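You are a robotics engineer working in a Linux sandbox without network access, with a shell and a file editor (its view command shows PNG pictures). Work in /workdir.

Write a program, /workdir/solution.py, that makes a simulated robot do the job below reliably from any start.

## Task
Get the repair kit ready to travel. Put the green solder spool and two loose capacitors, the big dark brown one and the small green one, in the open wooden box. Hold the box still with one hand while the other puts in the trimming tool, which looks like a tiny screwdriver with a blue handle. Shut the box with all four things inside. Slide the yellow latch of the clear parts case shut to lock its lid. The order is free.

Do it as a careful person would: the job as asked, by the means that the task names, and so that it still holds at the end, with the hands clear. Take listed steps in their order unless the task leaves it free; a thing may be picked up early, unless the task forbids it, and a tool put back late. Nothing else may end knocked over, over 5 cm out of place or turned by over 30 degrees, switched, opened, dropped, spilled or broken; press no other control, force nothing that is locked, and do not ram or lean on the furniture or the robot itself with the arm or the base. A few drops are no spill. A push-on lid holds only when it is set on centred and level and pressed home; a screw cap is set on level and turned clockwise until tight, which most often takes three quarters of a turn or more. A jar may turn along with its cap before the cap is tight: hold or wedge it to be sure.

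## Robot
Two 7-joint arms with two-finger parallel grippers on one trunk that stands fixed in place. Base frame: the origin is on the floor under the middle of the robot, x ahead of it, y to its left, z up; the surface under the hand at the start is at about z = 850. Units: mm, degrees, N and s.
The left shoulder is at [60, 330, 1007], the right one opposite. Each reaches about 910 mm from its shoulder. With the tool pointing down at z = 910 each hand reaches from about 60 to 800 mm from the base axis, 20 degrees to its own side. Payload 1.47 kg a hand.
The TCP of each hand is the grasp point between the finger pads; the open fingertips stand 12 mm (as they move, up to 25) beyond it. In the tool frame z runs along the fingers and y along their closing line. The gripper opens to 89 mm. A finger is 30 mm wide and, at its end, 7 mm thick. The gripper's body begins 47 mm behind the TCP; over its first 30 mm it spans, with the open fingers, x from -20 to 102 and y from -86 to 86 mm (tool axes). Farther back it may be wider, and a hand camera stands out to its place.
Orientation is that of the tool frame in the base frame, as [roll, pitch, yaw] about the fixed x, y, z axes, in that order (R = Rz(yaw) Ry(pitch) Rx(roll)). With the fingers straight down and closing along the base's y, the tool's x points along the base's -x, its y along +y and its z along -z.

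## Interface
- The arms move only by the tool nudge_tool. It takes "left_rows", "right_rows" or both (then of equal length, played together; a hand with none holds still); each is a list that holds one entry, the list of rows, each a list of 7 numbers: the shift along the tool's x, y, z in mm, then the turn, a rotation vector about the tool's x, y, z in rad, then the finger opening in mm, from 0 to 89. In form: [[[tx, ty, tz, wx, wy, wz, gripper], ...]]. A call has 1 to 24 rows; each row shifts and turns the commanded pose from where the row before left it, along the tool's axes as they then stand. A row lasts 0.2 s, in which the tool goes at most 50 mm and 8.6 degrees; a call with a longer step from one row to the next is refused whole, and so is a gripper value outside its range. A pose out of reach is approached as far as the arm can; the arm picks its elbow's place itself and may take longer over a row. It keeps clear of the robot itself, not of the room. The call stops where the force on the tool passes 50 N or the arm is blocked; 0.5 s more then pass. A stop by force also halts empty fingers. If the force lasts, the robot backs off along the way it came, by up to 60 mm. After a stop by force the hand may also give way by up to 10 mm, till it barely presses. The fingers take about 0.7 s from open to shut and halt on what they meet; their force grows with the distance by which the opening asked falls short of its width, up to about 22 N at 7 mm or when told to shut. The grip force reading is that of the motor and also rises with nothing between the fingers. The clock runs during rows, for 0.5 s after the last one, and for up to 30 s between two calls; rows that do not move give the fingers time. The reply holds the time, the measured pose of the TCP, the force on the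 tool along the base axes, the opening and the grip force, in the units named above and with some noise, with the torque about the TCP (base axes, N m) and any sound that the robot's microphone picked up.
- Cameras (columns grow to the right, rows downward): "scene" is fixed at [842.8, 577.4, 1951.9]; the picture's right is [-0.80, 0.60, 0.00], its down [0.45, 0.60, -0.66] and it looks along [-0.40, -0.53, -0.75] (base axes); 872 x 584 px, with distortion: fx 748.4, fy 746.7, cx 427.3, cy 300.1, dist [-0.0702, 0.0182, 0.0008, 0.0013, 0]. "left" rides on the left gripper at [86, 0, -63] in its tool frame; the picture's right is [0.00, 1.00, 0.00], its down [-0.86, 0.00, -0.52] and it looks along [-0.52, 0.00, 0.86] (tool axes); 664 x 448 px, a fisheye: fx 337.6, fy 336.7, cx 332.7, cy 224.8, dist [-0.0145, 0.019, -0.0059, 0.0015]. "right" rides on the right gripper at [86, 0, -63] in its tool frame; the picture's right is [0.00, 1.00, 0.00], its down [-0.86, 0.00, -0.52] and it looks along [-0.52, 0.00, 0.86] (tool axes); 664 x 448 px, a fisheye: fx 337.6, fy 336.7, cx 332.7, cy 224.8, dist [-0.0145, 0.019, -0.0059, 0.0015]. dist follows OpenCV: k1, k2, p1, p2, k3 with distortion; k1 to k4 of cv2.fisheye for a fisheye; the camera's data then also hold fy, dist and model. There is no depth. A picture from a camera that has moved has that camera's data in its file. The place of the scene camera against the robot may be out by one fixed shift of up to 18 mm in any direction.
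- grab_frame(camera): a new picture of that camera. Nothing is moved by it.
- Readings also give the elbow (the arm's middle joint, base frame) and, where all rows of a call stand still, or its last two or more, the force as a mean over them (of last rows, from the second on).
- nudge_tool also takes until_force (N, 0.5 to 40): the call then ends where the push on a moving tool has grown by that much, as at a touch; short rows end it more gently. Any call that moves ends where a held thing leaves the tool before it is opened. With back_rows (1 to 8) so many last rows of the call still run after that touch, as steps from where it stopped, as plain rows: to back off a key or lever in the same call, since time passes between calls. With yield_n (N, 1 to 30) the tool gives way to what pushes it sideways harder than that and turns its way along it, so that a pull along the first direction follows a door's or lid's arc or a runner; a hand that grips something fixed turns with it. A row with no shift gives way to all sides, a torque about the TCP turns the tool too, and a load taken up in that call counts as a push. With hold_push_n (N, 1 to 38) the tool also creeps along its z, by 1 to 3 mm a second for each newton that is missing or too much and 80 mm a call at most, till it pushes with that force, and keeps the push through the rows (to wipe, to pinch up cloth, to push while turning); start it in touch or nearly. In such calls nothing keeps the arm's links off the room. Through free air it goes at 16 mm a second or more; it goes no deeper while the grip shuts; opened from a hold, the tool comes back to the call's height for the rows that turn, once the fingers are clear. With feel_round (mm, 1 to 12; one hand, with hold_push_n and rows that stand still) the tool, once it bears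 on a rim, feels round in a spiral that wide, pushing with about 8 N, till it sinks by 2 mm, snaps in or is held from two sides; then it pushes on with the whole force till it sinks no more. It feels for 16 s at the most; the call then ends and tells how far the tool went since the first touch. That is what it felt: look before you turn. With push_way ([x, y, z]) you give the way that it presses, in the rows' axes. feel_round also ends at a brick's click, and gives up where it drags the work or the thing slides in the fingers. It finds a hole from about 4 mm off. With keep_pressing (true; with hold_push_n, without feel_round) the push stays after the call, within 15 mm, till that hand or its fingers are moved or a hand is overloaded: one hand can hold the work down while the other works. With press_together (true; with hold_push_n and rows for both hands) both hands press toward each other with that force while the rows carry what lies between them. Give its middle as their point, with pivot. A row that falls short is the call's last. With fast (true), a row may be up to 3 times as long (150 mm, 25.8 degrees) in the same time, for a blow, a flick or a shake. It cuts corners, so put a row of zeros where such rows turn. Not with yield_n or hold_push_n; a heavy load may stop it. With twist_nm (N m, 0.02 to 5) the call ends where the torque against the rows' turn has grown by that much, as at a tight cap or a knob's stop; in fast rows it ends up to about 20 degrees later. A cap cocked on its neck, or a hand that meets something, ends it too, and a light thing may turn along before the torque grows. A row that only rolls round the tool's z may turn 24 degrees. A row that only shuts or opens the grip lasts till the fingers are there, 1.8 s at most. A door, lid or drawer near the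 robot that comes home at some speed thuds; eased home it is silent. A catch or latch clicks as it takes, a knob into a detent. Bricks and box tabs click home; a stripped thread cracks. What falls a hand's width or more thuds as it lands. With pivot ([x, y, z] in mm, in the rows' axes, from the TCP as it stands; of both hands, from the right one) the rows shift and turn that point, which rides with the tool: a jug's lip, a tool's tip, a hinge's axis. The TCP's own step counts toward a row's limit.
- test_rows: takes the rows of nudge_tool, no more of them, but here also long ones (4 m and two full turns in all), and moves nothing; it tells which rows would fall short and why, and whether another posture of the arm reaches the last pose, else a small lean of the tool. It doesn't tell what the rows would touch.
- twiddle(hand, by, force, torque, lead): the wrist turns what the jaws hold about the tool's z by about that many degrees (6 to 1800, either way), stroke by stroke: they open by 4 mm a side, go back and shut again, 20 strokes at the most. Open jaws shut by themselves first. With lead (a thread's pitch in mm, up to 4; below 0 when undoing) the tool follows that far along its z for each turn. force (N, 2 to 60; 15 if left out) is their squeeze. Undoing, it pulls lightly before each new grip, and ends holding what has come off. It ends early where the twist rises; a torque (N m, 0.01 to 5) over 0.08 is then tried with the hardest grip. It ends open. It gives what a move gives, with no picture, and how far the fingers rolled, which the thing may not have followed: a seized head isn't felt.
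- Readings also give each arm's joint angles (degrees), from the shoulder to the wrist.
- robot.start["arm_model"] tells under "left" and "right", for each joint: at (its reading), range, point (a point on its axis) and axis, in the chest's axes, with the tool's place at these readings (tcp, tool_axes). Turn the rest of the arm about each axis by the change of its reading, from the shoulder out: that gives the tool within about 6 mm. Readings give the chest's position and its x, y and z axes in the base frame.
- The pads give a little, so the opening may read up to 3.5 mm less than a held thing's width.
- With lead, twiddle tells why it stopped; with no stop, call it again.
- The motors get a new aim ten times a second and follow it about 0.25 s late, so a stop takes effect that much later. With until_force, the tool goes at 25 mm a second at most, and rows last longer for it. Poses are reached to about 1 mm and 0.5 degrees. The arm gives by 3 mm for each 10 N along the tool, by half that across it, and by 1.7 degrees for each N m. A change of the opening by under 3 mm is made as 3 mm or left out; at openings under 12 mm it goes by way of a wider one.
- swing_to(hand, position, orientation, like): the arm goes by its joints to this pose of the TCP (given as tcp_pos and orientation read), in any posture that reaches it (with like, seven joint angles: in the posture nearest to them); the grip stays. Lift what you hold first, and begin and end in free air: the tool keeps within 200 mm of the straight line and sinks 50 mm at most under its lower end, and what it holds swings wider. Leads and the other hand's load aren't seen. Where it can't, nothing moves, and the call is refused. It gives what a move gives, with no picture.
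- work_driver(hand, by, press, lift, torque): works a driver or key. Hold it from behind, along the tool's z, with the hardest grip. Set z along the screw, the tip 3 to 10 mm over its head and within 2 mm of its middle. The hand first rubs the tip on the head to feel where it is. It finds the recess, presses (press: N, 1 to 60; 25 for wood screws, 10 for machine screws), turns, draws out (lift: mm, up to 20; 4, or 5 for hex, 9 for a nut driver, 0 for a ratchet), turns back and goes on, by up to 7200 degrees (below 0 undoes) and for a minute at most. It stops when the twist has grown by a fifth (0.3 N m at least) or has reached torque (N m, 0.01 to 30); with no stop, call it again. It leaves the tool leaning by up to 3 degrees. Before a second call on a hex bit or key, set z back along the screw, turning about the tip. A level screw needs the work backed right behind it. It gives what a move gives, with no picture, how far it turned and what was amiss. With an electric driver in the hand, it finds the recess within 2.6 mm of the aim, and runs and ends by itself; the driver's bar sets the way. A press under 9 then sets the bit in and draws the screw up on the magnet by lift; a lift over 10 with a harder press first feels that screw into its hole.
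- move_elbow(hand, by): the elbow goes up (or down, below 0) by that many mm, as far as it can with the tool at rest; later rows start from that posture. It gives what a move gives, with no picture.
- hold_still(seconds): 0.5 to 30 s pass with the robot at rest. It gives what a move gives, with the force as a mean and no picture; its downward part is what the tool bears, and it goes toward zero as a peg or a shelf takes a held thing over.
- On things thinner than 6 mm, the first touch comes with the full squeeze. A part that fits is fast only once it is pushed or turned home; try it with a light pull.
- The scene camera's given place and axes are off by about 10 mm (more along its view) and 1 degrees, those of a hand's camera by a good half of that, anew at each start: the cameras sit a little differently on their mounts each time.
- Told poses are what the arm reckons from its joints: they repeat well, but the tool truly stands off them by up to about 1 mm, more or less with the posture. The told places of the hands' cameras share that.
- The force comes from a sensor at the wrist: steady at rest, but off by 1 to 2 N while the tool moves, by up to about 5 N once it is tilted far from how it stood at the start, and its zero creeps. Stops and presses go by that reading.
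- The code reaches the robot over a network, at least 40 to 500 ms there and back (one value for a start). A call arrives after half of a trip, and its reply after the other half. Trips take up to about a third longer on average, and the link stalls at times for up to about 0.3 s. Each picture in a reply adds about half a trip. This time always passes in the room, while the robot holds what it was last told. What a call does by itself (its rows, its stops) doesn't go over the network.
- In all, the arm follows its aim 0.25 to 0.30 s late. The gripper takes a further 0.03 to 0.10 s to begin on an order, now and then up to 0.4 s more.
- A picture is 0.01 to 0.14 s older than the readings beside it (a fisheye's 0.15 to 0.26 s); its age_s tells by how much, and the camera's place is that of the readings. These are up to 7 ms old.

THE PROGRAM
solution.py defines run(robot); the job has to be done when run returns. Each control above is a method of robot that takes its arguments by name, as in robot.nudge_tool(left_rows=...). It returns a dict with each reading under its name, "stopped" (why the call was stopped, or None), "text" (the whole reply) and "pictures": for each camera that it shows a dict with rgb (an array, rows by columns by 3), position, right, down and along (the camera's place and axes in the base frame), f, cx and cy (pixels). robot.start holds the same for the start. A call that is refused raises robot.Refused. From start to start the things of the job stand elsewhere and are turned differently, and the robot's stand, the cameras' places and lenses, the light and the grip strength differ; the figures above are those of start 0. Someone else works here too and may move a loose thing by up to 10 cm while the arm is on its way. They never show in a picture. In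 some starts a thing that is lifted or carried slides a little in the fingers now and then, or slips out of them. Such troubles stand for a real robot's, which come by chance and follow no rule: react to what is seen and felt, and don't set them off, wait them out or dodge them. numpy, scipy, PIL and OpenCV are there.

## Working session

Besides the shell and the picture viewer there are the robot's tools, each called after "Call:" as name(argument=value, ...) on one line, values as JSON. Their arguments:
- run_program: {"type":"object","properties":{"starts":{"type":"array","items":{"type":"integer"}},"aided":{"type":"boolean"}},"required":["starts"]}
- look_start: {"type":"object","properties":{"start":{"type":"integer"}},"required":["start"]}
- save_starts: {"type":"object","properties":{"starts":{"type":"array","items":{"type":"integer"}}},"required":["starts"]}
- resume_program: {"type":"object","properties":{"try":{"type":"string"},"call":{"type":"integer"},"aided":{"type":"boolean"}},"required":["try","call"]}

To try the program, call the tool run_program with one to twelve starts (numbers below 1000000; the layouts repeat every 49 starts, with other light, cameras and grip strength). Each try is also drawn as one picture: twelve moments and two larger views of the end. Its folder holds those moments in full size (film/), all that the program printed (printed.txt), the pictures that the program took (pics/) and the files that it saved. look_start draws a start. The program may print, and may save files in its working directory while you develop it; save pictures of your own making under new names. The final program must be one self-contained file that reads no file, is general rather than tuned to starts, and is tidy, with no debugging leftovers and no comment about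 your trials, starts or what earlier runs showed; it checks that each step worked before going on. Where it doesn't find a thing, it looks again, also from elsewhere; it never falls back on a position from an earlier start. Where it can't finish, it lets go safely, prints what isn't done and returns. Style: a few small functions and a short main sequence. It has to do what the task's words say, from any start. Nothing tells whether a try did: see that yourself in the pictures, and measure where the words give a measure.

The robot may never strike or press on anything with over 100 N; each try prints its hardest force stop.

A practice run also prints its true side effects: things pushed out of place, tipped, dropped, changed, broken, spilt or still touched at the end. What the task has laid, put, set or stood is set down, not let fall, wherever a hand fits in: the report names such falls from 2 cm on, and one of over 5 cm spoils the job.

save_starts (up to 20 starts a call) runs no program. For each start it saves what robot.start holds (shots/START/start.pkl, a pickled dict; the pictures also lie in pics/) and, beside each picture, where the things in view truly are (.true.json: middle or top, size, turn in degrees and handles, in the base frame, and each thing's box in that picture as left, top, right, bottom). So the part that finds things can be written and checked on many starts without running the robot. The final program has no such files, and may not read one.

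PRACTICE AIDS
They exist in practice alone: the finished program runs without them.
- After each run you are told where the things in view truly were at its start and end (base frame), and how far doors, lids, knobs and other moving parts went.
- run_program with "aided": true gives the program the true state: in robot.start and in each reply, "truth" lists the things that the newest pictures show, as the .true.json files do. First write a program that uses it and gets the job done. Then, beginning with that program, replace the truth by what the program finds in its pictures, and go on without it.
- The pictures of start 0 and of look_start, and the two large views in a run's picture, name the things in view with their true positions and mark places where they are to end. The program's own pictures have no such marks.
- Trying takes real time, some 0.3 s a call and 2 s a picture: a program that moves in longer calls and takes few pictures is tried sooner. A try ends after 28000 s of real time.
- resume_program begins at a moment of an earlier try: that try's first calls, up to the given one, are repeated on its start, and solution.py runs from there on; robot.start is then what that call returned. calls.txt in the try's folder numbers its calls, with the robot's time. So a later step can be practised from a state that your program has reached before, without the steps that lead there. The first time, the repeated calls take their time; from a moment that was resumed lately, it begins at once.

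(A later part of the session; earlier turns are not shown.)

```bash
cd /workdir; wc -l dev/p1.py dev/p1b.py dev/p2.py dev/p3.py dev/p4.py solution.py; cat dev/mk.sh; cat dev/p1.py dev/p1b.py
```

```text
   234 dev/p1.py
   186 dev/p1b.py
   242 dev/p2.py
   281 dev/p3.py
   304 dev/p4.py
  1280 solution.py
  2527 total
cd /workdir/dev; cat p1.py p1b.py p2.py p3.py p4.py > core.py; cat core.py tail.py > ../solution.py; python3 -c "import ast;ast.parse(open('/workdir/solution.py').read())"
"""Pack the repair kit: four things into the wooden box, its lid shut, the parts case latched.

Units are mm, degrees and N. Poses are 4 x 4 matrices. A "block" is a pose whose axes are scaled to
the half sizes of a cuboid; everything that can collide is a stack of blocks.
"""
import collections
import contextlib
import copy
import itertools

import cv2
import numpy as np
from scipy.optimize import least_squares
from scipy.spatial import ConvexHull
from scipy.spatial.transform import Rotation

TABLE = 850.0
FLOOR, RIM = 10.0, 46.0
LID_OPEN = 105.0
HIGH = TABLE + 270
NOTHING = np.zeros((0, 4, 4))


class Trouble(Exception):
    """A step did not work."""


# ---------------------------------------------------------------- geometry

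def shift(x=0.0, y=0.0, z=0.0):
    offset = np.stack(np.broadcast_arrays(x, y, z), -1)
    out = np.tile(np.eye(4), offset.shape[:-1] + (1, 1))
    out[..., :3, 3] = offset
    return out


def turn(x=0.0, y=0.0, z=0.0):
    vector = np.stack(np.broadcast_arrays(x, y, z), -1)
    out = np.tile(np.eye(4), vector.shape[:-1] + (1, 1))
    out[..., :3, :3] = Rotation.from_rotvec(vector, degrees=True).as_matrix()
    return out


def pose_of(position, axes):
    out = shift(*position)
    out[:3, :3] = Rotation.from_matrix(axes).as_matrix()
    return out


def block(*spans):
    return shift(*np.mean(spans, 1)) @ np.diag([*np.ptp(spans, axis=1) / 2, 1])


def apply(pose, points):
    return points @ pose[:3, :3].T + pose[:3, 3]


def unit(vectors):
    return vectors / (np.linalg.norm(vectors, axis=-1, keepdims=True) + 1e-12)


def wrap(angle, period=360):
    return (angle + period / 2) % period - period / 2


def heading_of(pose):
    return np.degrees(np.arctan2(pose[..., 1, 0], pose[..., 0, 0]))


def distance(a, b):
    return np.linalg.norm((a - b)[..., :3, 3], axis=-1)


def between(start, end, step):
    """Poses on the straight line from start (left out) to end, which is turned nearly alike."""
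    return np.linspace(start, end, 1 if np.allclose(start, end) else int(distance(start, end) / step) + 2)[1:]


def grid(*values):
    return np.stack(np.meshgrid(*values, indexing="ij"), -1).reshape(-1, len(values)).astype(float)


def ring(x, y, radius, count=16):
    angle = np.arange(count) * 2 * np.pi / count
    return np.c_[x + radius * np.cos(angle), y + radius * np.sin(angle)]


def prism(xs, section):
    return np.array([(x, y, z) for x in xs for y, z in section], float)


def corners(blocks):
    return [apply(b, grid(*[(-1, 1)] * 3)) for b in blocks]


def lowest(blocks):
    return (blocks[..., 2, 3] - abs(blocks[..., 2, :3]).sum(-1)).min(-1)


def gaps(movers, fixed, far):
    """For each stack of moving blocks, its distance from the fixed blocks, up to far; below 0 if they overlap."""
    size, fixed_size = abs(movers[..., :3, :3]).sum(-1), abs(fixed[:, :3, :3]).sum(-1)
    low, high = (movers[..., :3, 3] - size).min((0, 1)), (movers[..., :3, 3] + size).max((0, 1))
    near = (abs(fixed[:, :3, 3] - (low + high) / 2) - fixed_size - (high - low) / 2 < far).all(1)
    fixed, fixed_size = fixed[near], fixed_size[near]
    apart = abs(movers[:, :, None, :3, 3] - fixed[:, :3, 3]) - size[:, :, None] - fixed_size
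    stack, part, other = np.nonzero((apart < far).all(-1))
    a, b = movers[stack, part, :3], fixed[other, :3]
    u, v = unit(a[..., :3].swapaxes(1, 2)), unit(b[..., :3].swapaxes(1, 2))
    axes = unit(np.concatenate([u, v, np.cross(u[:, :, None], v[:, None]).reshape(-1, 9, 3) + 1e-6], 1))
    span = abs(axes @ np.concatenate([a[..., :3], b[..., :3]], 2)).sum(2)
    out = np.full(len(movers), float(far))
    np.minimum.at(out, stack, (abs(axes @ (a - b)[..., 3:])[..., 0] - span).max(1))
    return out


def fingertip(opening):
    """How far the fingertips stand beyond the TCP."""
    return 55 * np.sqrt(1 - ((opening - 18) / 110) ** 2) - 30.5


def lid_pose(angle):
    return shift(-48, 0, RIM) @ turn(y=-np.asarray(angle))


# ---------------------------------------------------------------- seeing

class View:
    """A hand camera's picture, with colours scaled so that the table is white."""

    def __init__(self, picture, correction=np.eye(4)):
        axes = np.array([picture[name] for name in ("right", "down", "along")]).T
        self.pose = pose_of(picture["position"], axes) @ correction
        self.lens = picture
        rgb = cv2.GaussianBlur(picture["rgb"].astype(np.float32) + 2, (0, 0), 0.7)
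        light = rgb.sum(2)
        pale = (light >= np.percentile(light, 70)) & (rgb.min(2) > 0.65 * rgb.max(2))
        self.rgb = rgb / np.median(rgb[pale], 0) if pale.any() else rgb / 255
        self.grey = self.rgb.mean(2)
        self.tint = self.rgb / (self.rgb.sum(2, keepdims=True) + 0.1)
        self.hidden = self.field(lambda pixels: np.hypot(*(pixels - (picture["cx"], picture["cy"])).T)) > 360
        self.hidden[[0, -1]] = self.hidden[:, [0, -1]] = True

    def field(self, function):
        """A smooth function of the pixels, as a picture."""
        height, width = self.grey.shape
        rows = np.arange(1.5, height, 4)
        values = function(grid(rows, np.arange(1.5, width, 4))[:, ::-1])
        return cv2.resize(values.reshape(len(rows), -1), (width, height))

    def bend(self, angle):
        return 1 + angle ** 2 * np.polyval(self.lens["dist"][3::-1], angle ** 2)

    def rays(self, pixels):
        lens = self.lens
        flat = (np.asarray(pixels) - (lens["cx"], lens["cy"])) / (lens["f"], lens["fy"])
        angle = radius = np.linalg.norm(flat, axis=-1, keepdims=True)
        for _ in range(5):
            angle = radius / self.bend(angle)
        return np.concatenate([np.sin(angle) * unit(flat), np.cos(angle)], -1)

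    def pixels(self, points):
        lens, local = self.lens, unit(apply(np.linalg.inv(self.pose), points))
        angle = np.arccos(local[..., 2:])
        return unit(local[..., :2]) * angle * self.bend(angle) * (lens["f"], lens["fy"]) + (lens["cx"], lens["cy"])

    def ground(self, pixels, height):
        """Where the pixels' rays come down to this height above the table."""
        way, eye = self.rays(pixels) @ self.pose[:3, :3].T, self.pose[:3, 3]
        return eye + way * (TABLE + height - eye[2]) / np.minimum(way[..., 2:], -0.05)


def outline_distance(solids, camera, rays):
    """Signed distance, in about pixels, of camera rays from the outline of some convex solids."""
    distances = []
    for solid in solids:
        seen = unit(apply(np.linalg.inv(camera), solid))
        middle = unit(seen.mean(0))
        across = unit(np.cross(middle, (0.3, 0.9, 0.1)))
        flat = np.c_[seen @ across, seen @ np.cross(middle, across)] / (seen @ middle)[:, None]
        rim = seen[ConvexHull(flat, qhull_options="QJ").vertices]
        distances.append((rays @ unit(np.cross(np.roll(rim, -1, 0), rim)).T).max(1))
    return 337 * np.min(distances, 0)


def robust_fit(residuals, guess, scales):
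    for scale in scales:
        guess = least_squares(residuals, guess, loss="cauchy", f_scale=scale, max_nfev=12).x
    return guess


def finger_solids(opening):
    def plate(ys, half, front, back, bevel):
        return np.array([(side * x, y, z) for side in (-1, 1) for y in ys for x, z in
                         ((half - bevel, front), (half, front - bevel), (half, back + bevel), (half - bevel, back))])
    pin = (11.2, -45.7)
    root = (20.7 - opening / 2, -77.2 - fingertip(opening))
    parts = [plate((0.3, 2.2), 14.6, -1, -38.1, 1.7), plate((2.2, 7.2), 15.7, 0, -40.6, 2),
             grid((-8.1, 8.1), (5, 13.9), (-45, -11.6)),
             prism((-13.3, 13.3), np.r_[ring(*pin, 6), ring(*root, 6)]),
             prism((-9, 9), np.r_[ring(*pin, 5), ring(27.1, -60, 3.9)])]
    return [(part + (0, opening / 2, fingertip(opening) - 0.35)) * (1, side, 1) for part in parts for side in (1, -1)]


def finger_edges(views):
    """Rays along the edges of what stays dark in all these pictures: the open fingers."""
    grey = cv2.resize(np.max([view.grey for view in views], 0), None, fx=3, fy=3, interpolation=cv2.INTER_CUBIC)
    window = np.ones((19, 19), np.uint8)
    high, low = cv2.dilate(grey, window), cv2.erode(grey, window)
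    dark = (grey < np.where(high - low > 0.25, (high + low) / 2, 0.35)).astype(np.uint8)
    dark = cv2.morphologyEx(dark, cv2.MORPH_OPEN, np.ones((7, 7), np.uint8))
    edge = (dark > cv2.erode(dark, np.ones((3, 3), np.uint8))) & (high - low > 0.3) & (low < 0.3)
    pixels = (np.argwhere(edge)[:, ::-1] + 0.5) / 3 - 0.5
    height, width = views[0].grey.shape
    wanted = (pixels[:, 1] > 0.45 * height) & (pixels[:, 1] < height - 4) & (abs(pixels[:, 0] / width - 0.5) < 0.41)
    return views[0].rays(pixels[wanted][::9])


def calibrate(views, tool, opening):
    """The correction of a hand camera's place that makes the fingers appear where they are, or None."""
    rays, solids = finger_edges(views), finger_solids(opening)
    nominal = np.linalg.inv(tool) @ views[-1].pose

    def misfit(x):
        return outline_distance(solids, nominal @ shift(*x[:3]) @ turn(*x[3:6]), rays)

    def residuals(x):
        return np.r_[misfit(x) - x[6], x / (23, 23, 23, 2, 2, 2, 1)]

    tries = np.c_[grid(*[np.arange(-16, 17, 4)] * 3), np.zeros((729, 4))]
    x = max(tries, key=lambda x: np.exp(-misfit(x) ** 2 / 50).sum())
    x = robust_fit(residuals, x, (4, 1.5, 0.5))
    calibrate.n = (abs(misfit(x)) < 1).sum(), len(rays), x, rays, misfit(x) #D
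    return shift(*x[:3]) @ turn(*x[3:6]) if (abs(misfit(x)) < 1).sum() > 150 else None


def box_blocks(lid):
    """The box and its lid; the walls are taken a little thick, so that nothing is planned to graze them."""
    walls = [block((-50, 50), (-75, 75), (0, 5))]
    walls += [turn(z=a) @ block(*spans, (0, RIM)) for a in (0, 180)
              for spans in (((38, 47), (-72, 72)), ((-47, 47), (63, 72)))]
    return np.r_[walls, lid_pose(lid) @ [block((3, 97), (-72, 72), (0, 6.4)), block((90, 104), (-41, -18), (0, 8))]]


def box_solids(lid):
    return corners([block((-47, 47), (-72, 72), (5, RIM)), lid_pose(lid) @ block((3, 97), (-72, 72), (0, 6.4))])


def cylinder(length, diameter):
    return prism((-length / 2, length / 2), ring(0, diameter / 2, diameter / 2))


SOLIDS = {"tool": [prism((-22.5, 22.5), np.r_[grid((-6.3, 6.3), (1.5, 7.5)), grid((-5, 5), (0, 9))])],
          "spool": [prism((0, 22), ring(0, 0, 22))[:, ::-1]],
          "big capacitor": [cylinder(32, 18)], "small capacitor": [cylinder(20, 12)],
          "latch": [grid((-9.5, 9.5), (-30.5, 30.5), (57.5, 60)), grid((-9.5, -7), (-30.5, 30.5), (47, 60))]}


def covered(view, solids, margin):
    """The pixels that lie on these solids or within the margin of them."""
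    return view.field(lambda pixels: outline_distance(solids, view.pose, view.rays(pixels))) < margin


def blobs(mask, least):
    """The outlines, as pixels, of the mask's patches of at least that area."""
    found = cv2.findContours(mask.astype(np.uint8), cv2.RETR_EXTERNAL, cv2.CHAIN_APPROX_NONE)[0]
    return [outline[:, 0] for outline in found if cv2.contourArea(outline) >= least]


def filled(view, outline):
    return cv2.fillPoly(np.zeros(view.grey.shape, np.uint8), [outline], 1) > 0


def fit_place(solids, sightings, guess, scales):
    """Fit x, y and turn of solids standing on the table to outlines, given as (view, pixels)."""
    rays = [(view.pose, view.rays(pixels)) for view, pixels in sightings]

    def place(x):
        return shift(x[0], x[1], TABLE) @ turn(z=x[2])

    def misfit(x):
        placed = [apply(place(x), solid) for solid in solids]
        return np.concatenate([outline_distance(placed, *seen) for seen in rays]) - x[3]

    x = robust_fit(lambda x: np.r_[misfit(x), 2 * x[3], (x[2] - guess[2]) / 50], np.r_[guess, 0], scales)
    return place(x), abs(misfit(x)), x[3]


def sample(image, pixels):
    pixels = np.asarray(pixels, np.float32).reshape(len(pixels), -1, 2)
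    return cv2.remap(image.astype(np.float32), pixels[..., 0], pixels[..., 1], cv2.INTER_LINEAR,
                     borderMode=cv2.BORDER_CONSTANT, borderValue=np.nan)


def wood(view):
    red, green, blue = view.tint.transpose(2, 0, 1)
    return (red - green > np.maximum(0.07, 1.5 * (green - blue))) & (view.grey < 0.6) & ~view.hidden


def in_the_open(view, pixels):
    """Those of the pixels that are not next to a hidden part of the picture."""
    return pixels[cv2.dilate(view.hidden.astype(np.uint8), np.ones((7, 7)))[pixels[:, 1], pixels[:, 0]] == 0]


def wood_outline(view):
    return in_the_open(view, np.concatenate(blobs(wood(view), 2000) + [np.zeros((0, 2), int)])[::5])


def box_guesses(views, lid):
    """Rough places of the box, best first: those where most of it falls on wood in the pictures."""
    spots = [view.ground(max(outlines, key=cv2.contourArea), 50).mean(0) for view in views
             if (outlines := blobs(wood(view), 2000))]
    tries = grid(*np.median(spots, 0)[:2, None] + np.arange(-96, 97, 12), np.arange(0, 360, 10))
    marks = np.r_[grid((-43, 0, 43), (-68, 0, 68), (RIM,)), grid((-43, 43), (-68, 68), (8,)),
                  apply(lid_pose(lid), grid((48, 92), (-68, 0, 68), (3,)))]
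    points = marks @ turn(z=tries[:, 2])[:, :3, :3].swapaxes(1, 2) + np.c_[tries[:, :2], np.full(len(tries), TABLE)][:, None]
    cost = 0
    for view in views:
        off_wood = cv2.distanceTransform((~(wood(view) | view.hidden)).astype(np.uint8), cv2.DIST_L2, 3)
        cost = cost + np.nan_to_num(sample(np.minimum(off_wood, 25) + 3 * view.hidden, view.pixels(points)), nan=3).sum(1)
    best = [min(np.flatnonzero(tries[:, 2] // 30 == sector), key=cost.__getitem__) for sector in range(12)]
    return tries[sorted(best, key=cost.__getitem__)[:12 if lid else 3]]


def find_box(views, lids, last=None):
    """The pose of the box, or None, and which of these angles its lid has."""
    sightings = [(view, pixels) for view in views if len(pixels := wood_outline(view)) > 30]
    best, share = (None, lids[-1]), 0.65
    for lid in lids if sightings else ():
        for guess in box_guesses(views, lid) if last is None else [(*last[:2, 3], heading_of(last))]:
            pose, misfit, _ = fit_place(box_solids(lid), sightings, guess, (12, 4, 1) if last is None else (4, 1))
            find_box.n = float(round((misfit < 2).mean(), 2)), len(misfit) #D
            if (misfit < 2).mean() > share:
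                best, share = (pose, lid), (misfit < 2).mean()
            if share > 0.85:
                return best
    return best


def standing_out(view):
    """The pixels that do not look like the bare table."""
    light = cv2.morphologyEx(view.grey, cv2.MORPH_CLOSE, np.ones((61, 61), np.uint8))
    mask = (view.grey < 0.6 * np.clip(light, 0.4, 1.1)) | (np.ptp(view.tint, axis=2) > 0.07)
    mask = cv2.morphologyEx(mask.astype(np.uint8), cv2.MORPH_CLOSE, np.ones((3, 3), np.uint8))
    return (cv2.morphologyEx(mask, cv2.MORPH_OPEN, np.ones((3, 3), np.uint8)) > 0) & ~view.hidden


def kind_of(view, patch, length):
    """Which of the four things a patch may be, by its colour and length."""
    red, green, blue = view.tint[patch].T
    if np.median(blue - green) > 0.14 and np.median(view.grey[patch]) < 0.45 and 38 < length < 65:
        return "tool"
    if np.percentile(red - green, 25) < -0.035 and np.median(blue - green) < 0.03:
        return "spool" if 38 < length < 90 else "small capacitor" if 14 < length < 38 else None
    if np.percentile(red - green, 80) > 0.022 and np.percentile(blue - green, 80) > -0.03 and 26 < length < 56:
        return "big capacitor"
    return None


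def rough_place(view, outline, height):
    (x, y), sides, angle = cv2.minAreaRect(view.ground(outline, height)[:, :2].astype(np.float32))
    return np.array([x, y, angle + 90 * (sides[1] > sides[0])]), max(sides)


def toward_tip(views, pose):
    """Turn the trimming tool's pose so that its x points along the thin shaft, in all pictures that show it there."""
    def ridge(view, side):
        strip = apply(pose, grid(side * np.arange(27, 57), np.arange(-8, 8.1, 0.5), (4.5,))).reshape(30, -1, 3)
        profile = np.median(sample(np.where(view.hidden, np.nan, np.log(view.grey)), view.pixels(strip)), 0)
        steps = [[profile - np.roll(profile, by) for by in (-width, 0, width)] for width in (3, 6)]
        return min(abs(np.median(steps, 1))[:, 6:-6].max(), 0.15)

    handle = apply(pose, grid((-14, 14), (0,), (6,)))
    views = [view for view in views if (sample(view.tint[..., 2] - view.tint[..., 1], view.pixels(handle)) > 0.1).all()]
    vote = np.nansum([ridge(view, 1) - ridge(view, -1) for view in views])
    toward_tip.n = round(float(vote), 2), len(views) #D
    return pose if vote >= 0 else pose @ turn(z=180)


def find_things(view):
    """The things that lie by themselves on the table: name -> (pose, doubt)."""
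    found = {}
    for outline in blobs(standing_out(view), 60):
        guess, length = rough_place(view, outline, 9)
        if length > 90 or guess[0] > 750 or abs(guess[1]) > 550:
            continue
        patch = filled(view, cv2.convexHull(outline))
        name, outline = kind_of(view, patch, length), blobs(patch, 0)[0]
        seen = in_the_open(view, outline)
        if name is None or len(seen) < 0.6 * len(outline):
            continue
        pose, misfit, swell = fit_place(SOLIDS[name], [(view, seen)], guess, (3, 1))
        doubt = (misfit.mean() + abs(swell) / 2) / np.sqrt(patch.sum()) * (len(outline) / len(seen)) ** 2
        if doubt < found.get(name, (None, 0.1))[1]:
            found[name] = (pose, doubt)
    return found


def table_edge(views):
    """The x at which the pale table begins."""
    xs = np.arange(60, 340, 2)
    points = grid(xs, np.arange(-450, 451, 10), (TABLE,)).reshape(len(xs), -1, 3)
    grey = np.hstack([sample(np.where(view.hidden, np.nan, view.grey), view.pixels(points)) for view in views])
    dark = (grey < 0.55).sum(1) > (grey >= 0.55).sum(1)
    return xs[dark].max(initial=xs[0])


def find_latch(view):
    """The pose of the yellow latch, with x the way that it slides shut, or None."""
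    red, green, blue = view.tint.transpose(2, 0, 1)
    yellow = (green - blue > 0.13) & (red - blue > 0.26) & (view.grey > 0.15) & ~view.hidden
    for outline in sorted(blobs(yellow, 150), key=cv2.contourArea, reverse=True):
        guess, length = rough_place(view, outline, 57)
        if 52 < length < 80 and 350 < guess[0] < 850 and abs(guess[1]) < 520:
            guess[2] = guess[2] % 180 - 90
            pose, misfit, swell = fit_place(SOLIDS["latch"], [(view, outline)], guess, (3, 1))
            find_latch.n = np.median(misfit), swell #D
            if np.median(misfit) < 1.5 and abs(swell) < 2.5:
                return pose
    return None
```

```bash
cd /workdir; cat dev/p2.py
```

```text
# ---------------------------------------------------------------- arms

def downward(heading, lean_x=0.0, lean_y=0.0):
    """Fingers down, the camera looking toward heading; then leaned so that the wrist goes toward +x, +y."""
    return turn(x=-np.asarray(lean_y), y=lean_x) @ turn(z=heading) @ turn(y=180)


def hand_blocks(opening):
    gap, tip = opening / 2, fingertip(opening)
    finger = [((-15.7, 15.7), (gap, gap + 7.2), (tip - 41, tip)),
              ((-8.5, 8.5), (gap + 5, gap + 14), (tip - 45, tip - 11)),
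              ((-14, 14), (gap + 4, gap + 25), (tip - 56, tip - 38)),
              ((-15, 15), (0, gap + 45), (tip - 90, tip - 52))]
    rest = [((-26, 26), (-55, 55), (-78, -45)), ((-40, 40), (-55, 55), (-165, -78)),
            ((-58, -31), (-16, 16), (-122, -80)), ((37, 80), (-12, 12), (-132, -83)),
            ((68, 114), (-22, 22), (-107, -56)), ((-44, 44), (-44, 44), (-300, -165))]
    return np.array([turn(z=a) @ block(*spans) for spans in finger for a in (0, 180)] + [block(*s) for s in rest])


def bar(start, end, radius):
    """Blocks that reach from the start points to the end points."""
    along = unit(end - start)
    across = unit(np.cross(along, (0.01, 0.02, 1)))
    out = shift(*((start + end) / 2).T)
    out[..., :3, :3] = np.stack([(end - start) / 2, radius * across, radius * np.cross(along, across)], -1)
    return out


class Arm:
    """One arm: its kinematics, its moves and its camera."""

    def __init__(self, bench, name):
        self.bench, self.name = bench, name
        model, chest = bench.readings["arm_model"][name], np.array(bench.readings["chest position"])
        self.zero = np.array(model["at"])
        self.low, self.high = np.array(model["range"]).T
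        self.points, self.axes = model["point"] + chest, unit(np.array(model["axis"]))
        self.home = pose_of(model["tcp"] + chest, np.array(model["tool_axes"]).T)
        self.side = np.sign(self.points[0, 1])
        self.aim, self.opening = self.tool, 89.0
        self.correction = np.eye(4)
        self.load, self.holds, self.source = NOTHING, None, None

    def read(self, what):
        return np.array(self.bench.readings[f"{self.name}_{what}"], float)

    @property
    def tool(self):
        return pose_of(self.read("tcp_pos"), Rotation.from_euler("xyz", self.read("orientation"), True).as_matrix())

    @property
    def other(self):
        return next(arm for arm in self.bench.arms if arm is not self)

    def forward(self, joints):
        """For rows of joint angles: the tool's poses, and the points and axes of the joints."""
        moved, points, axes = np.tile(np.eye(4), (len(joints), 1, 1)), [], []
        for point, axis, angle in zip(self.points, self.axes, (joints - self.zero).T):
            points.append(moved[:, :3, :3] @ point + moved[:, :3, 3])
            axes.append(moved[:, :3, :3] @ axis)
            moved = moved @ shift(*point) @ turn(*np.outer(axis, angle)) @ shift(*-point)
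        return moved @ self.home, np.stack(points, 1), np.stack(axes, 1)

    def solve(self, goals, spare=6):
        """Elbow-up joint angles for these tool poses, and whether each is reached with degrees to spare."""
        wrist = (goals @ (0, 0, -247, 1))[:, :3] - self.points[0]
        bearing = np.degrees(np.arctan2(wrist[:, 1], wrist[:, 0]))
        joints = np.tile([0.0, 0, 0, 105, 0, 75, 0], (len(goals), 1))
        joints[:, 0], joints[:, 6] = -self.side * bearing, self.side * (heading_of(goals) - bearing)
        for _ in range(12):
            tools, points, axes = self.forward(joints)
            error = np.c_[(goals - tools)[:, :3, 3] / 300,
                          Rotation.from_matrix(goals[:, :3, :3] @ tools[:, :3, :3].swapaxes(1, 2)).as_rotvec()]
            slope = np.concatenate([np.cross(axes, tools[:, None, :3, 3] - points) / 300, axes], 2)
            slope[:, 2] = 0
            step = (slope @ np.linalg.solve(slope.swapaxes(1, 2) @ slope + 1e-3 * np.eye(6), error[..., None]))[..., 0]
            joints = joints + np.degrees(step / np.maximum(1, abs(step).max(1, keepdims=True) / 0.5))
        joints = wrap(joints)
        inside = ((joints > self.low + spare) & (joints < self.high - spare)).all(1) & (joints[:, 3] > 28 + 2 * spare)
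        return joints, inside & (abs(error).max(1) < 0.003)

    def blocks(self, joints=None, opening=None):
        """The hand, the links and the shoulder's housing as blocks, for rows of joint angles or as they stand."""
        joints = self.read("joint angles")[None] if joints is None else joints
        tools, points, _ = self.forward(joints)
        ends = [points[:, 0], points[:, 3], points[:, 5], (tools @ (0, 0, -247, 1))[:, :3]]
        links = [bar(a - 45 * unit(b - a), b + 45 * unit(b - a), 52) for a, b in zip(ends, ends[1:])]
        housing = shift(*self.points[0]) @ turn(z=-self.side * (joints[:, 0] + 90)) @ block((0, 105), (-35, 35), (-60, 90))
        hand = tools[:, None] @ hand_blocks(self.opening if opening is None else opening)
        return np.concatenate([hand, np.stack([*links, housing], 1)], 1)

    def room(self, ways, opening, obstacles, load=NOTHING, far=8, spare=6, parked=True):
        """For each row of tool poses, the least gap between hand and obstacles; -99 if it is out of reach."""
        out, parts = np.full(len(ways), float(far)), np.r_[hand_blocks(opening), load]
        shoulder = [block((-90, 90), (-90, 90), (-300, 340)), block((0, 142 if parked else 90), (-60, 60), (-300, 120))]
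        obstacles = np.r_[obstacles, shift(*self.other.points[0]) @ shoulder]
        for poses in ways.swapaxes(0, 1):
            if (live := out > 0).any():
                out[live] = np.minimum(out[live], gaps(poses[live, None] @ parts, obstacles, far))
        if (live := out > 0).any():
            joints, reached = self.solve(ways[live].reshape(-1, 4, 4), spare)
            smooth = np.ptp(joints[:, 6].reshape(live.sum(), -1), axis=1) < 180
            out[live] = np.where(reached.reshape(live.sum(), -1).all(1) & smooth, out[live], -99)
        return out

    def call(self, control, **arguments):
        """Use a control of the robot; gives the reason if it was stopped."""
        self.bench.readings = reply = getattr(self.bench.robot, control)(**arguments)
        return reply["stopped"]

    def settle(self, stopped):
        slack = np.linalg.inv(self.aim) @ self.tool
        if stopped or np.linalg.norm(slack[:3, 3]) > 3 or np.trace(slack) < 3.9993:
            self.aim = self.tool
        return stopped

    def follow(self, way, opening=None, step=40, **options):
        """Go through these poses in straight lines; gives the reason if the move was stopped."""
        rows, passed, way = [], [], np.reshape(way, (-1, 4, 4))
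        for goal, width in zip(way, np.broadcast_to(self.opening if opening is None else opening, len(way))):
            change = np.linalg.inv(self.aim) @ goal
            spin = Rotation.from_matrix(change[:3, :3]).as_rotvec()
            count = int(max(np.linalg.norm(change[:3, 3]) / step, np.degrees(np.linalg.norm(spin)) / 8)) + 1
            for i in range(count):
                travel = Rotation.from_rotvec(-spin * i / count).apply(change[:3, 3] / count)
                rows.append([*travel.tolist(), *(spin / count).tolist(), float(width)])
            passed.extend(np.linspace(self.aim, goal, count + 1)[1:])
            self.aim, self.opening = goal, float(width)
        for first in range(0, len(rows), 24):
            stopped = self.call("nudge_tool", **{self.name + "_rows": [rows[first:first + 24]]}, **options)
            if stopped or distance(self.tool, passed[first:first + 24][-1]) > 15:
                break
        return self.settle(stopped)

    def move(self, way, opening=None, step=40):
        """Follow a way that ought to be free."""
        goal, stopped = np.reshape(way, (-1, 4, 4))[-1], self.follow(way, opening, step)
        if not stopped and 3 < distance(self.tool, goal) < 25:
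            stopped = self.follow(goal, step=step)
        if stopped or distance(self.tool, goal) > 6:
            raise Trouble(f"the {self.name} hand did not get there ({stopped})")

    def touch(self, goal):
        """Go gently toward the goal and stop at a touch; gives how far it falls short."""
        self.follow(goal, step=5, until_force=4)
        return distance(self.tool, goal)

    def grip(self, opening):
        self.opening = float(opening)
        self.settle(self.call("nudge_tool", **{self.name + "_rows": [[[0, 0, 0, 0, 0, 0, self.opening]]]}))
        return float(self.read("width"))

    def swing(self, goal):
        """Go by the joints, high above the table, into the elbow-up posture; does nothing where that can't be."""
        angles = Rotation.from_matrix(goal[:3, :3]).as_euler("xyz", degrees=True)
        try:
            stopped = self.call("swing_to", hand=self.name, position=goal[:3, 3].tolist(),
                                orientation=angles.tolist(), like=self.solve(goal[None])[0][0].tolist())
        except self.bench.robot.Refused:
            return
        self.aim = goal
        if self.settle(stopped):
            raise Trouble(f"the {self.name} arm was stopped")

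    def route(self, goal):
        """A free way to the goal; with a load it rather goes round an obstacle than over it."""
        ends = self.solve(np.array([self.aim, goal]))[0]
        count = int(max(distance(self.aim, goal) / 24, np.ptp(ends, axis=0).max() / 6)) + 2
        line, share = self.forward(np.linspace(*ends, count))[0], np.linspace(0, 1, count)
        line[:, :3, 3] = np.linspace(self.aim[:3, 3], goal[:3, 3], count)
        line[[0, -1]] = self.aim, goal
        aside = unit(np.cross((goal - self.aim)[:3, 3] + (0, 1, 0), (0, 0, 1)))
        obstacles, width = self.bench.obstacles(), float(self.read("width"))
        shapes = grid(range(900, 1150, 40), (0, 70, -70, 140, -140, 210, -210), (0, 0.2, 0.45))
        shapes = shapes[shapes[:, 0] > min(line[:, 2, 3].min() - 40, 1139)]
        shapes = shapes[np.argsort(abs(shapes) @ (4 if len(self.load) else 1, 0.5, -60))]
        for least, (level, bulge, ramp) in itertools.product((18, 6), shapes):
            bend = np.clip((0.5 - abs(share - 0.5)) / ramp, 0, 1) if ramp else 1
            bent = shift(*bend * bulge * aside[:2, None], bend * np.maximum(0, level - line[:, 2, 3])) @ line
            way = np.concatenate([between(*leg, 26) for leg in zip([self.aim, *bent], [*bent, goal])])
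            need = np.minimum(least, 1 + np.minimum(distance(way, self.aim), distance(way, goal)) / 4)
            room = self.room(way[:, None], width, obstacles, far=20, spare=0, parked=False)
            if (room > need).all() and self.clear(way, need):
                print('  route', least, level, bulge, ramp) if len(self.load) else 0 #D
                return way
        raise Trouble(f"no free way for the {self.name} hand")

    def clear(self, way, need):
        """Whether this arm keeps off the other one on that way, and its load off everything."""
        other = self.other.blocks()[0]
        if len(self.load):
            if (gaps(way[:, None] @ self.load, np.r_[self.bench.obstacles(), other], 6) < np.minimum(need, 5)).any():
                return False
        return (gaps(self.blocks(self.solve(way)[0]), other, 30) > 1.5 * need).all()

    def top(self, pose):
        """The pose, lifted high above the table and brought within the arm's reach."""
        inward = unit((self.points[0] - pose[:3, 3])[:2])
        tops = shift(*np.outer(inward, (0, 60, -60, 120, 180)), max(0, HIGH - pose[2, 3])) @ pose
        return tops[np.argmax(self.solve(tops)[1])]

    def travel(self, goal, opening=None):
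        """Go to the goal: an empty hand swings over high up, a loaded one stays low."""
        opening = self.opening if opening is None else opening
        tops = np.array([self.top(self.aim), self.top(goal)])
        tops = tops[1:] if self.aim[2, 3] > HIGH - 30 else tops
        if not len(self.load) and self.solve(tops)[1].all() and self.clear(tops, 4):
            if len(tops) > 1:
                self.move(self.route(tops[0]))
            self.swing(tops[-1])
        if opening < self.opening:
            self.grip(opening)
        if not np.allclose(self.aim, goal):
            self.move(self.route(goal))
        if opening > self.opening:
            self.grip(opening)
        sunk = self.forward(self.solve(goal[None])[0])[1][0, 3, 2] - self.read("elbow")[2]
        if sunk > 25:
            self.settle(self.call("move_elbow", hand=self.name, by=float(sunk)))

    def park(self):
        goal = shift(100, self.side * 800, HIGH) @ downward(self.side * -90)
        if distance(self.aim, goal) > 10:
            self.travel(goal)

    def view(self, picture, tool, opening):
        view = View(picture, self.correction)
        own = finger_solids(opening) + corners(np.r_[[block((-24, 24), (-53, 53), (-120, -47))], self.load])
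        view.hidden |= covered(view, [apply(tool, solid) for solid in own], 3)
        return view

    def picture(self):
        self.call("hold_still", seconds=0.5)
        self.aim = self.tool
        return self.bench.robot.grab_frame(camera=self.name)["pictures"][self.name], self.tool, float(self.read("width"))

    def look(self):
        view = self.view(*self.picture())
        view.hidden |= covered(view, corners(self.other.blocks()[0]), 3)
        return view
```

```bash
cd /workdir; cat dev/p3.py
```

```text
# ---------------------------------------------------------------- the bench

Thing = collections.namedtuple("Thing", "width height symmetry slot blocks")
THINGS = {
    "tool": Thing(13, 9, 360, (12, -36, 0, 87),
                  np.array([block((-23, 23), (-6.5, 6.5), (0, 9)), block((23, 59), (-2, 2), (2.5, 6.5))])),
    "small capacitor": Thing(12, 12, 180, (17.5, 37.5, 8, 0),
                             np.array([block((-10, 10), (-6, 6), (0, 12)), block((-18, 18), (-3, 3), (5, 7))])),
    "spool": Thing(44, 22, 15, (-13.5, 19, 9, 0),
                   turn(z=np.arange(4) * 45) @ block((-22, 22), (-9.1, 9.1), (0, 22))),
    "big capacitor": Thing(18, 18, 180, (-10.5, -34.5, 12, 0),
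                           np.array([block((-16, 16), (-9, 9), (0, 18)), block((-24.5, 24.5), (-4, 4), (8, 13))]))}
CELL = 8
CELLS = grid(np.arange(120, 760, CELL), np.arange(-560, 640, CELL), (TABLE + 8,)).reshape(80, -1, 3)
LOOKOUTS = ((340, 220, 20), (430, 230, 5), (360, 20, 20))
MORE_LOOKOUTS = ((270, 100, 25), (480, 90, 20), (330, 340, 20), (480, 330, 25), (340, -120, 20))


class Bench:
    """The robot and what is known of the things on the table."""

    def __init__(self, robot):
        self.robot, self.readings = robot, robot.start
        self.arms = [Arm(self, "left"), Arm(self, "right")]
        self.box, self.front, self.lid, self.latch, self.edge = None, None, LID_OPEN, None, 0
        self.loose, self.packed, self.dropped, self.views, self.troubled = {}, {}, {}, [], True
        self.rng, self.margin, self.goes = np.random.default_rng(0), 2.5, collections.Counter()
        self.clutter = np.zeros(CELLS.shape[:2], bool)

    def obstacles(self, without=None, with_box=True):
        """All that a hand must not hit, as blocks. The table lies a little low, for fingertips to come close."""
        parts = [[block((self.edge, 1500), (-1500, 1500), (TABLE - 50, TABLE - 5)),
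                  block((-70, 30), (-50, 50), (TABLE - 200, 2000))],
                 [shift(*arm.points[0]) @ block((-65, 65), (-65, 65), (-300, 70)) for arm in self.arms]]
        parts += [pose @ THINGS[name].blocks for name, pose in self.loose.items() if name != without]
        if with_box and self.box is not None:
            parts.append(self.box @ box_blocks(self.lid))
            parts += [self.box @ pose @ THINGS[name].blocks for name, pose in self.packed.items()]
        if self.latch is not None:
            parts.append([self.latch @ block((-10, 190), (-150, 150), (0, 60))])
        for row, cells in zip(self.clutter, CELLS):
            for first, last in cells[np.flatnonzero(np.diff(np.r_[0, row, 0])).reshape(-1, 2) - (0, 1)]:
                top = TABLE + (110 if last[1] > 480 else 30)
                parts.append([block(first[0] + (-4, 4), (first[1] - 4, last[1] + 4), (TABLE, top))])
        return np.concatenate(parts)

    def spot(self, view):
        """The loose things that a picture shows, as name -> (pose, doubt)."""
        view.hidden |= view.field(lambda pixels: view.ground(pixels, 0)[:, 0]) < self.edge + 4
        view.hidden |= covered(view, corners(self.box @ box_blocks(self.lid)), 4)
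        return {name: (toward_tip(self.views, pose) if name == "tool" else pose,
                       doubt + np.linalg.norm((view.pose - pose)[:2, 3]) / 4000)
                for name, (pose, doubt) in find_things(view).items() if name not in self.packed}

    def map_clutter(self, view):
        """Mark the cells of the table on which the picture shows something other than the loose things."""
        mask = standing_out(view)
        for name, pose in self.loose.items():
            mask &= ~covered(view, corners(pose @ THINGS[name].blocks), 2200 / distance(view.pose, pose))
        mask = cv2.morphologyEx(mask.astype(np.uint8), cv2.MORPH_CLOSE, np.ones((7, 7)))
        mask = cv2.morphologyEx(mask, cv2.MORPH_OPEN, np.ones((7, 7)))
        taken = sample(np.where(view.hidden, np.nan, mask), view.pixels(CELLS))
        clear_sight = np.isfinite(taken) & (unit(view.pose[:3, 3] - CELLS)[..., 2] > 0.6)
        self.clutter[clear_sight] = taken[clear_sight] > 0.5

    def take_in(self):
        """Find the box, the latch, the loose things and the clutter anew in the pictures."""
        views = copy.deepcopy(self.views)
        self.edge, self.loose = table_edge(views), {}
        self.box, self.lid = find_box(views, (LID_OPEN,) if self.front is None else (0, LID_OPEN))
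        latches = [(distance(view.pose, pose), pose) for view in views if (pose := find_latch(view)) is not None]
        self.latch = min(latches, key=lambda pair: pair[0], default=(0, self.latch))[1]
        if self.box is None:
            return
        if not self.lid and self.box[:3, 0] @ self.front < 0:
            self.box = self.box @ turn(z=180)
        self.front = self.box[:3, 0]
        sightings = [sighting for view in views for sighting in self.spot(view).items()]
        self.loose = {name: pose for name, (pose, _) in sorted(sightings, key=lambda sighting: -sighting[1][1])}
        self.clutter[:] = False
        for view in views:
            self.map_clutter(view)

    def follow_box(self, view):
        """Correct the box's pose from a close picture."""
        view.hidden |= covered(view, corners([self.box @ block((-39, 39), (-64, 64), (RIM - 1, RIM))]), 0)
        pose, _ = find_box([view], [self.lid], self.box)
        if pose is None or distance(pose, self.box) > 10 or abs(wrap(heading_of(pose) - heading_of(self.box))) > 6:
            raise Trouble("the box is not where it was")
        print('  box moved by', (np.linalg.inv(self.box) @ pose)[:2, 3].round(1), round(wrap(heading_of(pose) - heading_of(self.box)), 1), find_box.n) #D
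        self.box = pose

    def missing(self):
        return [name for name in THINGS if name not in self.loose and name not in self.packed] + [
            name for name in ("box", "latch") if getattr(self, name) is None]


def lookout(arm, x, y, lean):
    arm.other.park()
    arm.travel(shift(x, arm.side * y, TABLE + 280) @ downward(arm.side * 20, lean), 89)


def look_around(arm):
    """Pictures of the table from a few places, which also serve to calibrate the camera on the fingers."""
    shots = []
    for place in LOOKOUTS + MORE_LOOKOUTS:
        lookout(arm, *place)
        shots.append(arm.picture())
        if len(shots) >= len(LOOKOUTS):
            correction = calibrate([View(shot[0]) for shot in shots], *shots[-1][1:])
            if correction is not None:
                arm.correction = correction
                return [arm.view(*shot) for shot in shots]
    raise Trouble(f"the {arm.name} camera does not see its fingers")


def survey(bench):
    """Look the table over with both hands, and from further places while something is missing."""
    bench.views = [view for arm in bench.arms for view in look_around(arm)]
    bench.take_in()
    for arm, place in itertools.product(bench.arms[::-1], MORE_LOOKOUTS):
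        if bench.missing():
            lookout(arm, *place)
            bench.views.append(arm.look())
            bench.take_in()
    print('  survey', bench.edge, find_box.n, {k[:3]: (*p[:2, 3].round().tolist(), round(heading_of(p))) for k, p in {**bench.loose, 'box': bench.box, 'latch': bench.latch}.items() if p is not None}, bench.missing()) #D


# ---------------------------------------------------------------- planning

def ranked(costs, room, least, worth=2):
    """Indices of the candidates with at least that much room, the cheap and roomy ones first."""
    for batch in np.array_split(np.argsort(costs), len(costs) // 250 + 1):
        if len(batch):
            gap = room(batch)
            order = np.argsort(costs[batch] - worth * gap)
            yield from batch[order][gap[order] > least]


def over_grasp(grasp):
    return grasp @ shift(z=-55)


def grasp_room(bench, arm, name, grasps):
    ways = np.stack([grasps, grasps @ shift(z=-25), over_grasp(grasps), shift(z=50) @ over_grasp(grasps)], 1)
    return arm.room(ways, THINGS[name].width + 14, bench.obstacles(without=name))


def grasps_of(bench, arm, name, lean):
    """Ways to pick a thing up with at most that lean, as (pose of the thing, pose of the hand)."""
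    thing, opening = THINGS[name], THINGS[name].width + 14
    spin, pitch, roll = grid(np.arange(0, 360, min(thing.symmetry, 180)), np.arange(-30, 31, 10),
                             (0,) if name == "spool" else (-16, -8, 0, 8, 16)).T
    turned = downward(0, pitch, roll)
    sag = abs(turned[:, 2, :2]) @ (15, opening / 2 + 6)
    depth = (thing.height / 2 - 1.5 - sag) / abs(turned[:, 2, 2])
    toward_corner = np.clip(pitch / 2, -11, 11) * (thing.height < 20)
    depth += abs(turned[:, 2, 0] * toward_corner / turned[:, 2, 2])
    frames = bench.loose[name] @ turn(z=spin)
    along = -8 * (name == "tool")
    grasps = frames @ shift(along * np.cos(np.radians(spin)), 0, thing.height / 2) @ turned @ shift(toward_corner, 0, depth - fingertip(thing.width))
    if thing.symmetry == 360:
        frames[:] = bench.loose[name]
    costs = np.hypot(pitch, 1.5 * roll)
    usable = np.flatnonzero((costs <= lean) & (depth > thing.width / 2 * abs(turned[:, 2, 1])))
    frames, grasps, costs = frames[usable], grasps[usable], costs[usable]
    costs = costs + abs(arm.solve(grasps)[0][:, 6]) / 30

    def room(batch):
        eyes = (over_grasp(grasps[batch]) @ (86, 0, -63, 1))[:, :3]
        sight = bar(eyes, (frames[batch] @ (0, 0, thing.height, 1))[:, :3], 14)
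        in_view = gaps(sight[:, None], bench.box @ box_blocks(bench.lid), 1) > 0
        return np.where(in_view, grasp_room(bench, arm, name, grasps[batch]), -1)

    return ((frames[i], grasps[i]) for i in ranked(costs, room, 2.5))


def places_of(bench, arm, name, held, lean):
    """Poses of the hand, in the box's frame, that put a thing held like this into the box, near its slot."""
    thing, count, rng = THINGS[name], 3000, bench.rng
    mirror = rng.choice((-1, 1), count)
    if "tool" in bench.packed:
        mirror[:] = -np.sign(bench.packed["tool"][1, 3])
    noise = rng.normal(size=(6, count)) * rng.random(count) ** 1.3
    x, y = thing.slot[0] + 12 * noise[0], mirror * (thing.slot[1] + 24 * noise[1])
    heading = mirror * (thing.slot[3] + 50 * noise[2]) + (thing.symmetry < 360) * rng.choice((0, 180), count)
    tilt = noise[3:5] * lean * rng.choice((0.5, 1.5), count)
    rise = np.clip(thing.slot[2] + noise[5] * 15, 0, min(16, RIM - FLOOR - thing.height - 3))
    poses = shift(x, y, 0) @ turn(*tilt) @ turn(z=heading)
    poses[:, 2, 3] = FLOOR + rise - lowest(poses[:, None] @ thing.blocks)
    slant = np.hypot(*tilt)
    costs = 0.6 * slant + 0.3 * rise + np.hypot(12 * noise[0], 24 * noise[1]) + 5 * abs(noise[2])
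    usable = (slant <= lean) & (poses[:, 2, 3] < FLOOR + 18) & (abs(x) < 34) & (abs(y) < 58)
    places, costs, obstacles = poses[usable] @ np.linalg.inv(held), costs[usable], bench.obstacles(without=name)

    def room(batch):
        ways = bench.box @ shift(z=np.array([0, 18, 36, 85])) @ places[batch, None]
        return arm.room(ways, thing.width + 6, obstacles, held @ thing.blocks, far=bench.margin)

    return (places[i] for i in ranked(costs, room, 0.5, worth=5))


def over_pinch(pinch):
    return shift(z=60) @ pinch


def pinches_of(bench, arm):
    """Poses of the hand, in the box's frame, that hold the box by a wall, with the arm's blocks there."""
    walls = [(shift(43.75, 0, RIM) @ turn(z=side * 90), (30, 42, 52)) for side in (-1, 1)]
    walls += [(shift(0, side * 68.75, RIM), (5, 16, 27)) for side in (-1, 1)]
    pinches = np.array([wall @ shift(along, 0, -16) @ downward(heading, lean)
                        @ shift(np.sign(lean) * (15 if heading == 0 else -15), 0, -fingertip(7))
                        for wall, spots in walls
                        for along, heading, lean in grid(spots, (0, 180), (0, 15, 28, 40, 50, 60, 70))])
    ways = bench.box @ shift(z=np.array([0, 25, 60, 110])) @ pinches[:, None]
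    pinches = pinches[arm.room(ways, 20, bench.obstacles(without="tool"), parked=False) > 2.5]
    return pinches, arm.blocks(arm.solve(bench.box @ pinches)[0], 20) if len(pinches) else None


def pinch_beside(bench, arm, name, held, place, pinches, blocks):
    """The pinch that leaves the most room to the arm that puts a thing in, or None."""
    if not len(pinches):
        return None
    way = bench.box @ shift(z=np.array([0, 40, 85])) @ place
    room = gaps(blocks, arm.blocks(arm.solve(way)[0], THINGS[name].width + 6).reshape(-1, 4, 4), 45)
    room[gaps(blocks, (way[:, None] @ held @ THINGS[name].blocks).reshape(-1, 4, 4), 8) < 5] = 0
    best = np.argmax(room - 10 * (1 + pinches[:, 2, 2]) + 2 * bench.rng.random(len(room)))
    return pinches[best] if room[best] > 30 else None


Plan = collections.namedtuple("Plan", "arm held place pinch")


def plan_place(bench, arm, name, held, lean):
    """Where a thing held like this goes in the box and, for the trimming tool, the other hand's hold; or None."""
    holds = pinches_of(bench, arm.other) if name == "tool" else None
    for place in itertools.islice(places_of(bench, arm, name, held, lean), 2 * lean):
        pinch = holds and pinch_beside(bench, arm, name, held, place, *holds)
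        if holds is None or pinch is not None:
            return Plan(arm, held, place, pinch)
    return None


def plan_packing(bench, name, known):
    """Choose the hand, the grasp and the place for a thing, or None; known keeps the places worked out so far."""
    def stretch(arm):
        return max(np.linalg.norm(pose[:2, 3] - arm.points[0, :2]) for pose in (bench.box, bench.loose[name]))

    choices = itertools.product((11, 22, 34), sorted(bench.arms, key=stretch))
    for lean, arm in sorted(choices, key=lambda choice: bench.goes[name, choice[1]] // 2):
        for frame, grasp in itertools.islice(grasps_of(bench, arm, name, lean), 30):
            held = np.linalg.inv(grasp) @ frame
            key = lean, arm, *held.round(2).flat
            if key not in known:
                known[key] = plan_place(bench, arm, name, held, lean)
            if known[key]:
                bench.loose[name] = frame
                return known[key]
    return None


def plan_relay(bench, name, known):
    """A grasp and a free spot on the table from where the thing can then be packed."""
    start, thing = bench.loose[name], THINGS[name]
    spots = bench.rng.uniform((bench.edge + 70, -250, 0), (480, 250, 360), (600, 3))
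    spots = shift(spots[:, 0], spots[:, 1], TABLE) @ turn(z=spots[:, 2])
    around = gaps(spots[:, None] @ thing.blocks, bench.obstacles(without=name)[1:], 80)
    costs = np.linalg.norm(spots[:, :2, 3] - (360, 0), axis=1) / 4 - around
    options = [(arm, frame, np.linalg.inv(grasp) @ frame) for lean in (11, 34) for arm in bench.arms[::-1]
               for frame, grasp in itertools.islice(grasps_of(bench, arm, name, lean), 1)]
    for arm, frame, held in options:
        usable = (around > 30) & (grasp_room(bench, arm, name, spots @ np.linalg.inv(held)) > 3)
        for spot in spots[usable][np.argsort(costs[usable])[:8]]:
            bench.loose[name] = spot
            packable = plan_packing(bench, name, known)
            bench.loose[name] = frame if packable else start
            if packable:
                return Plan(arm, held, spot @ np.linalg.inv(held), None)
    raise Trouble(f"no way to get the {name} into the box")
```

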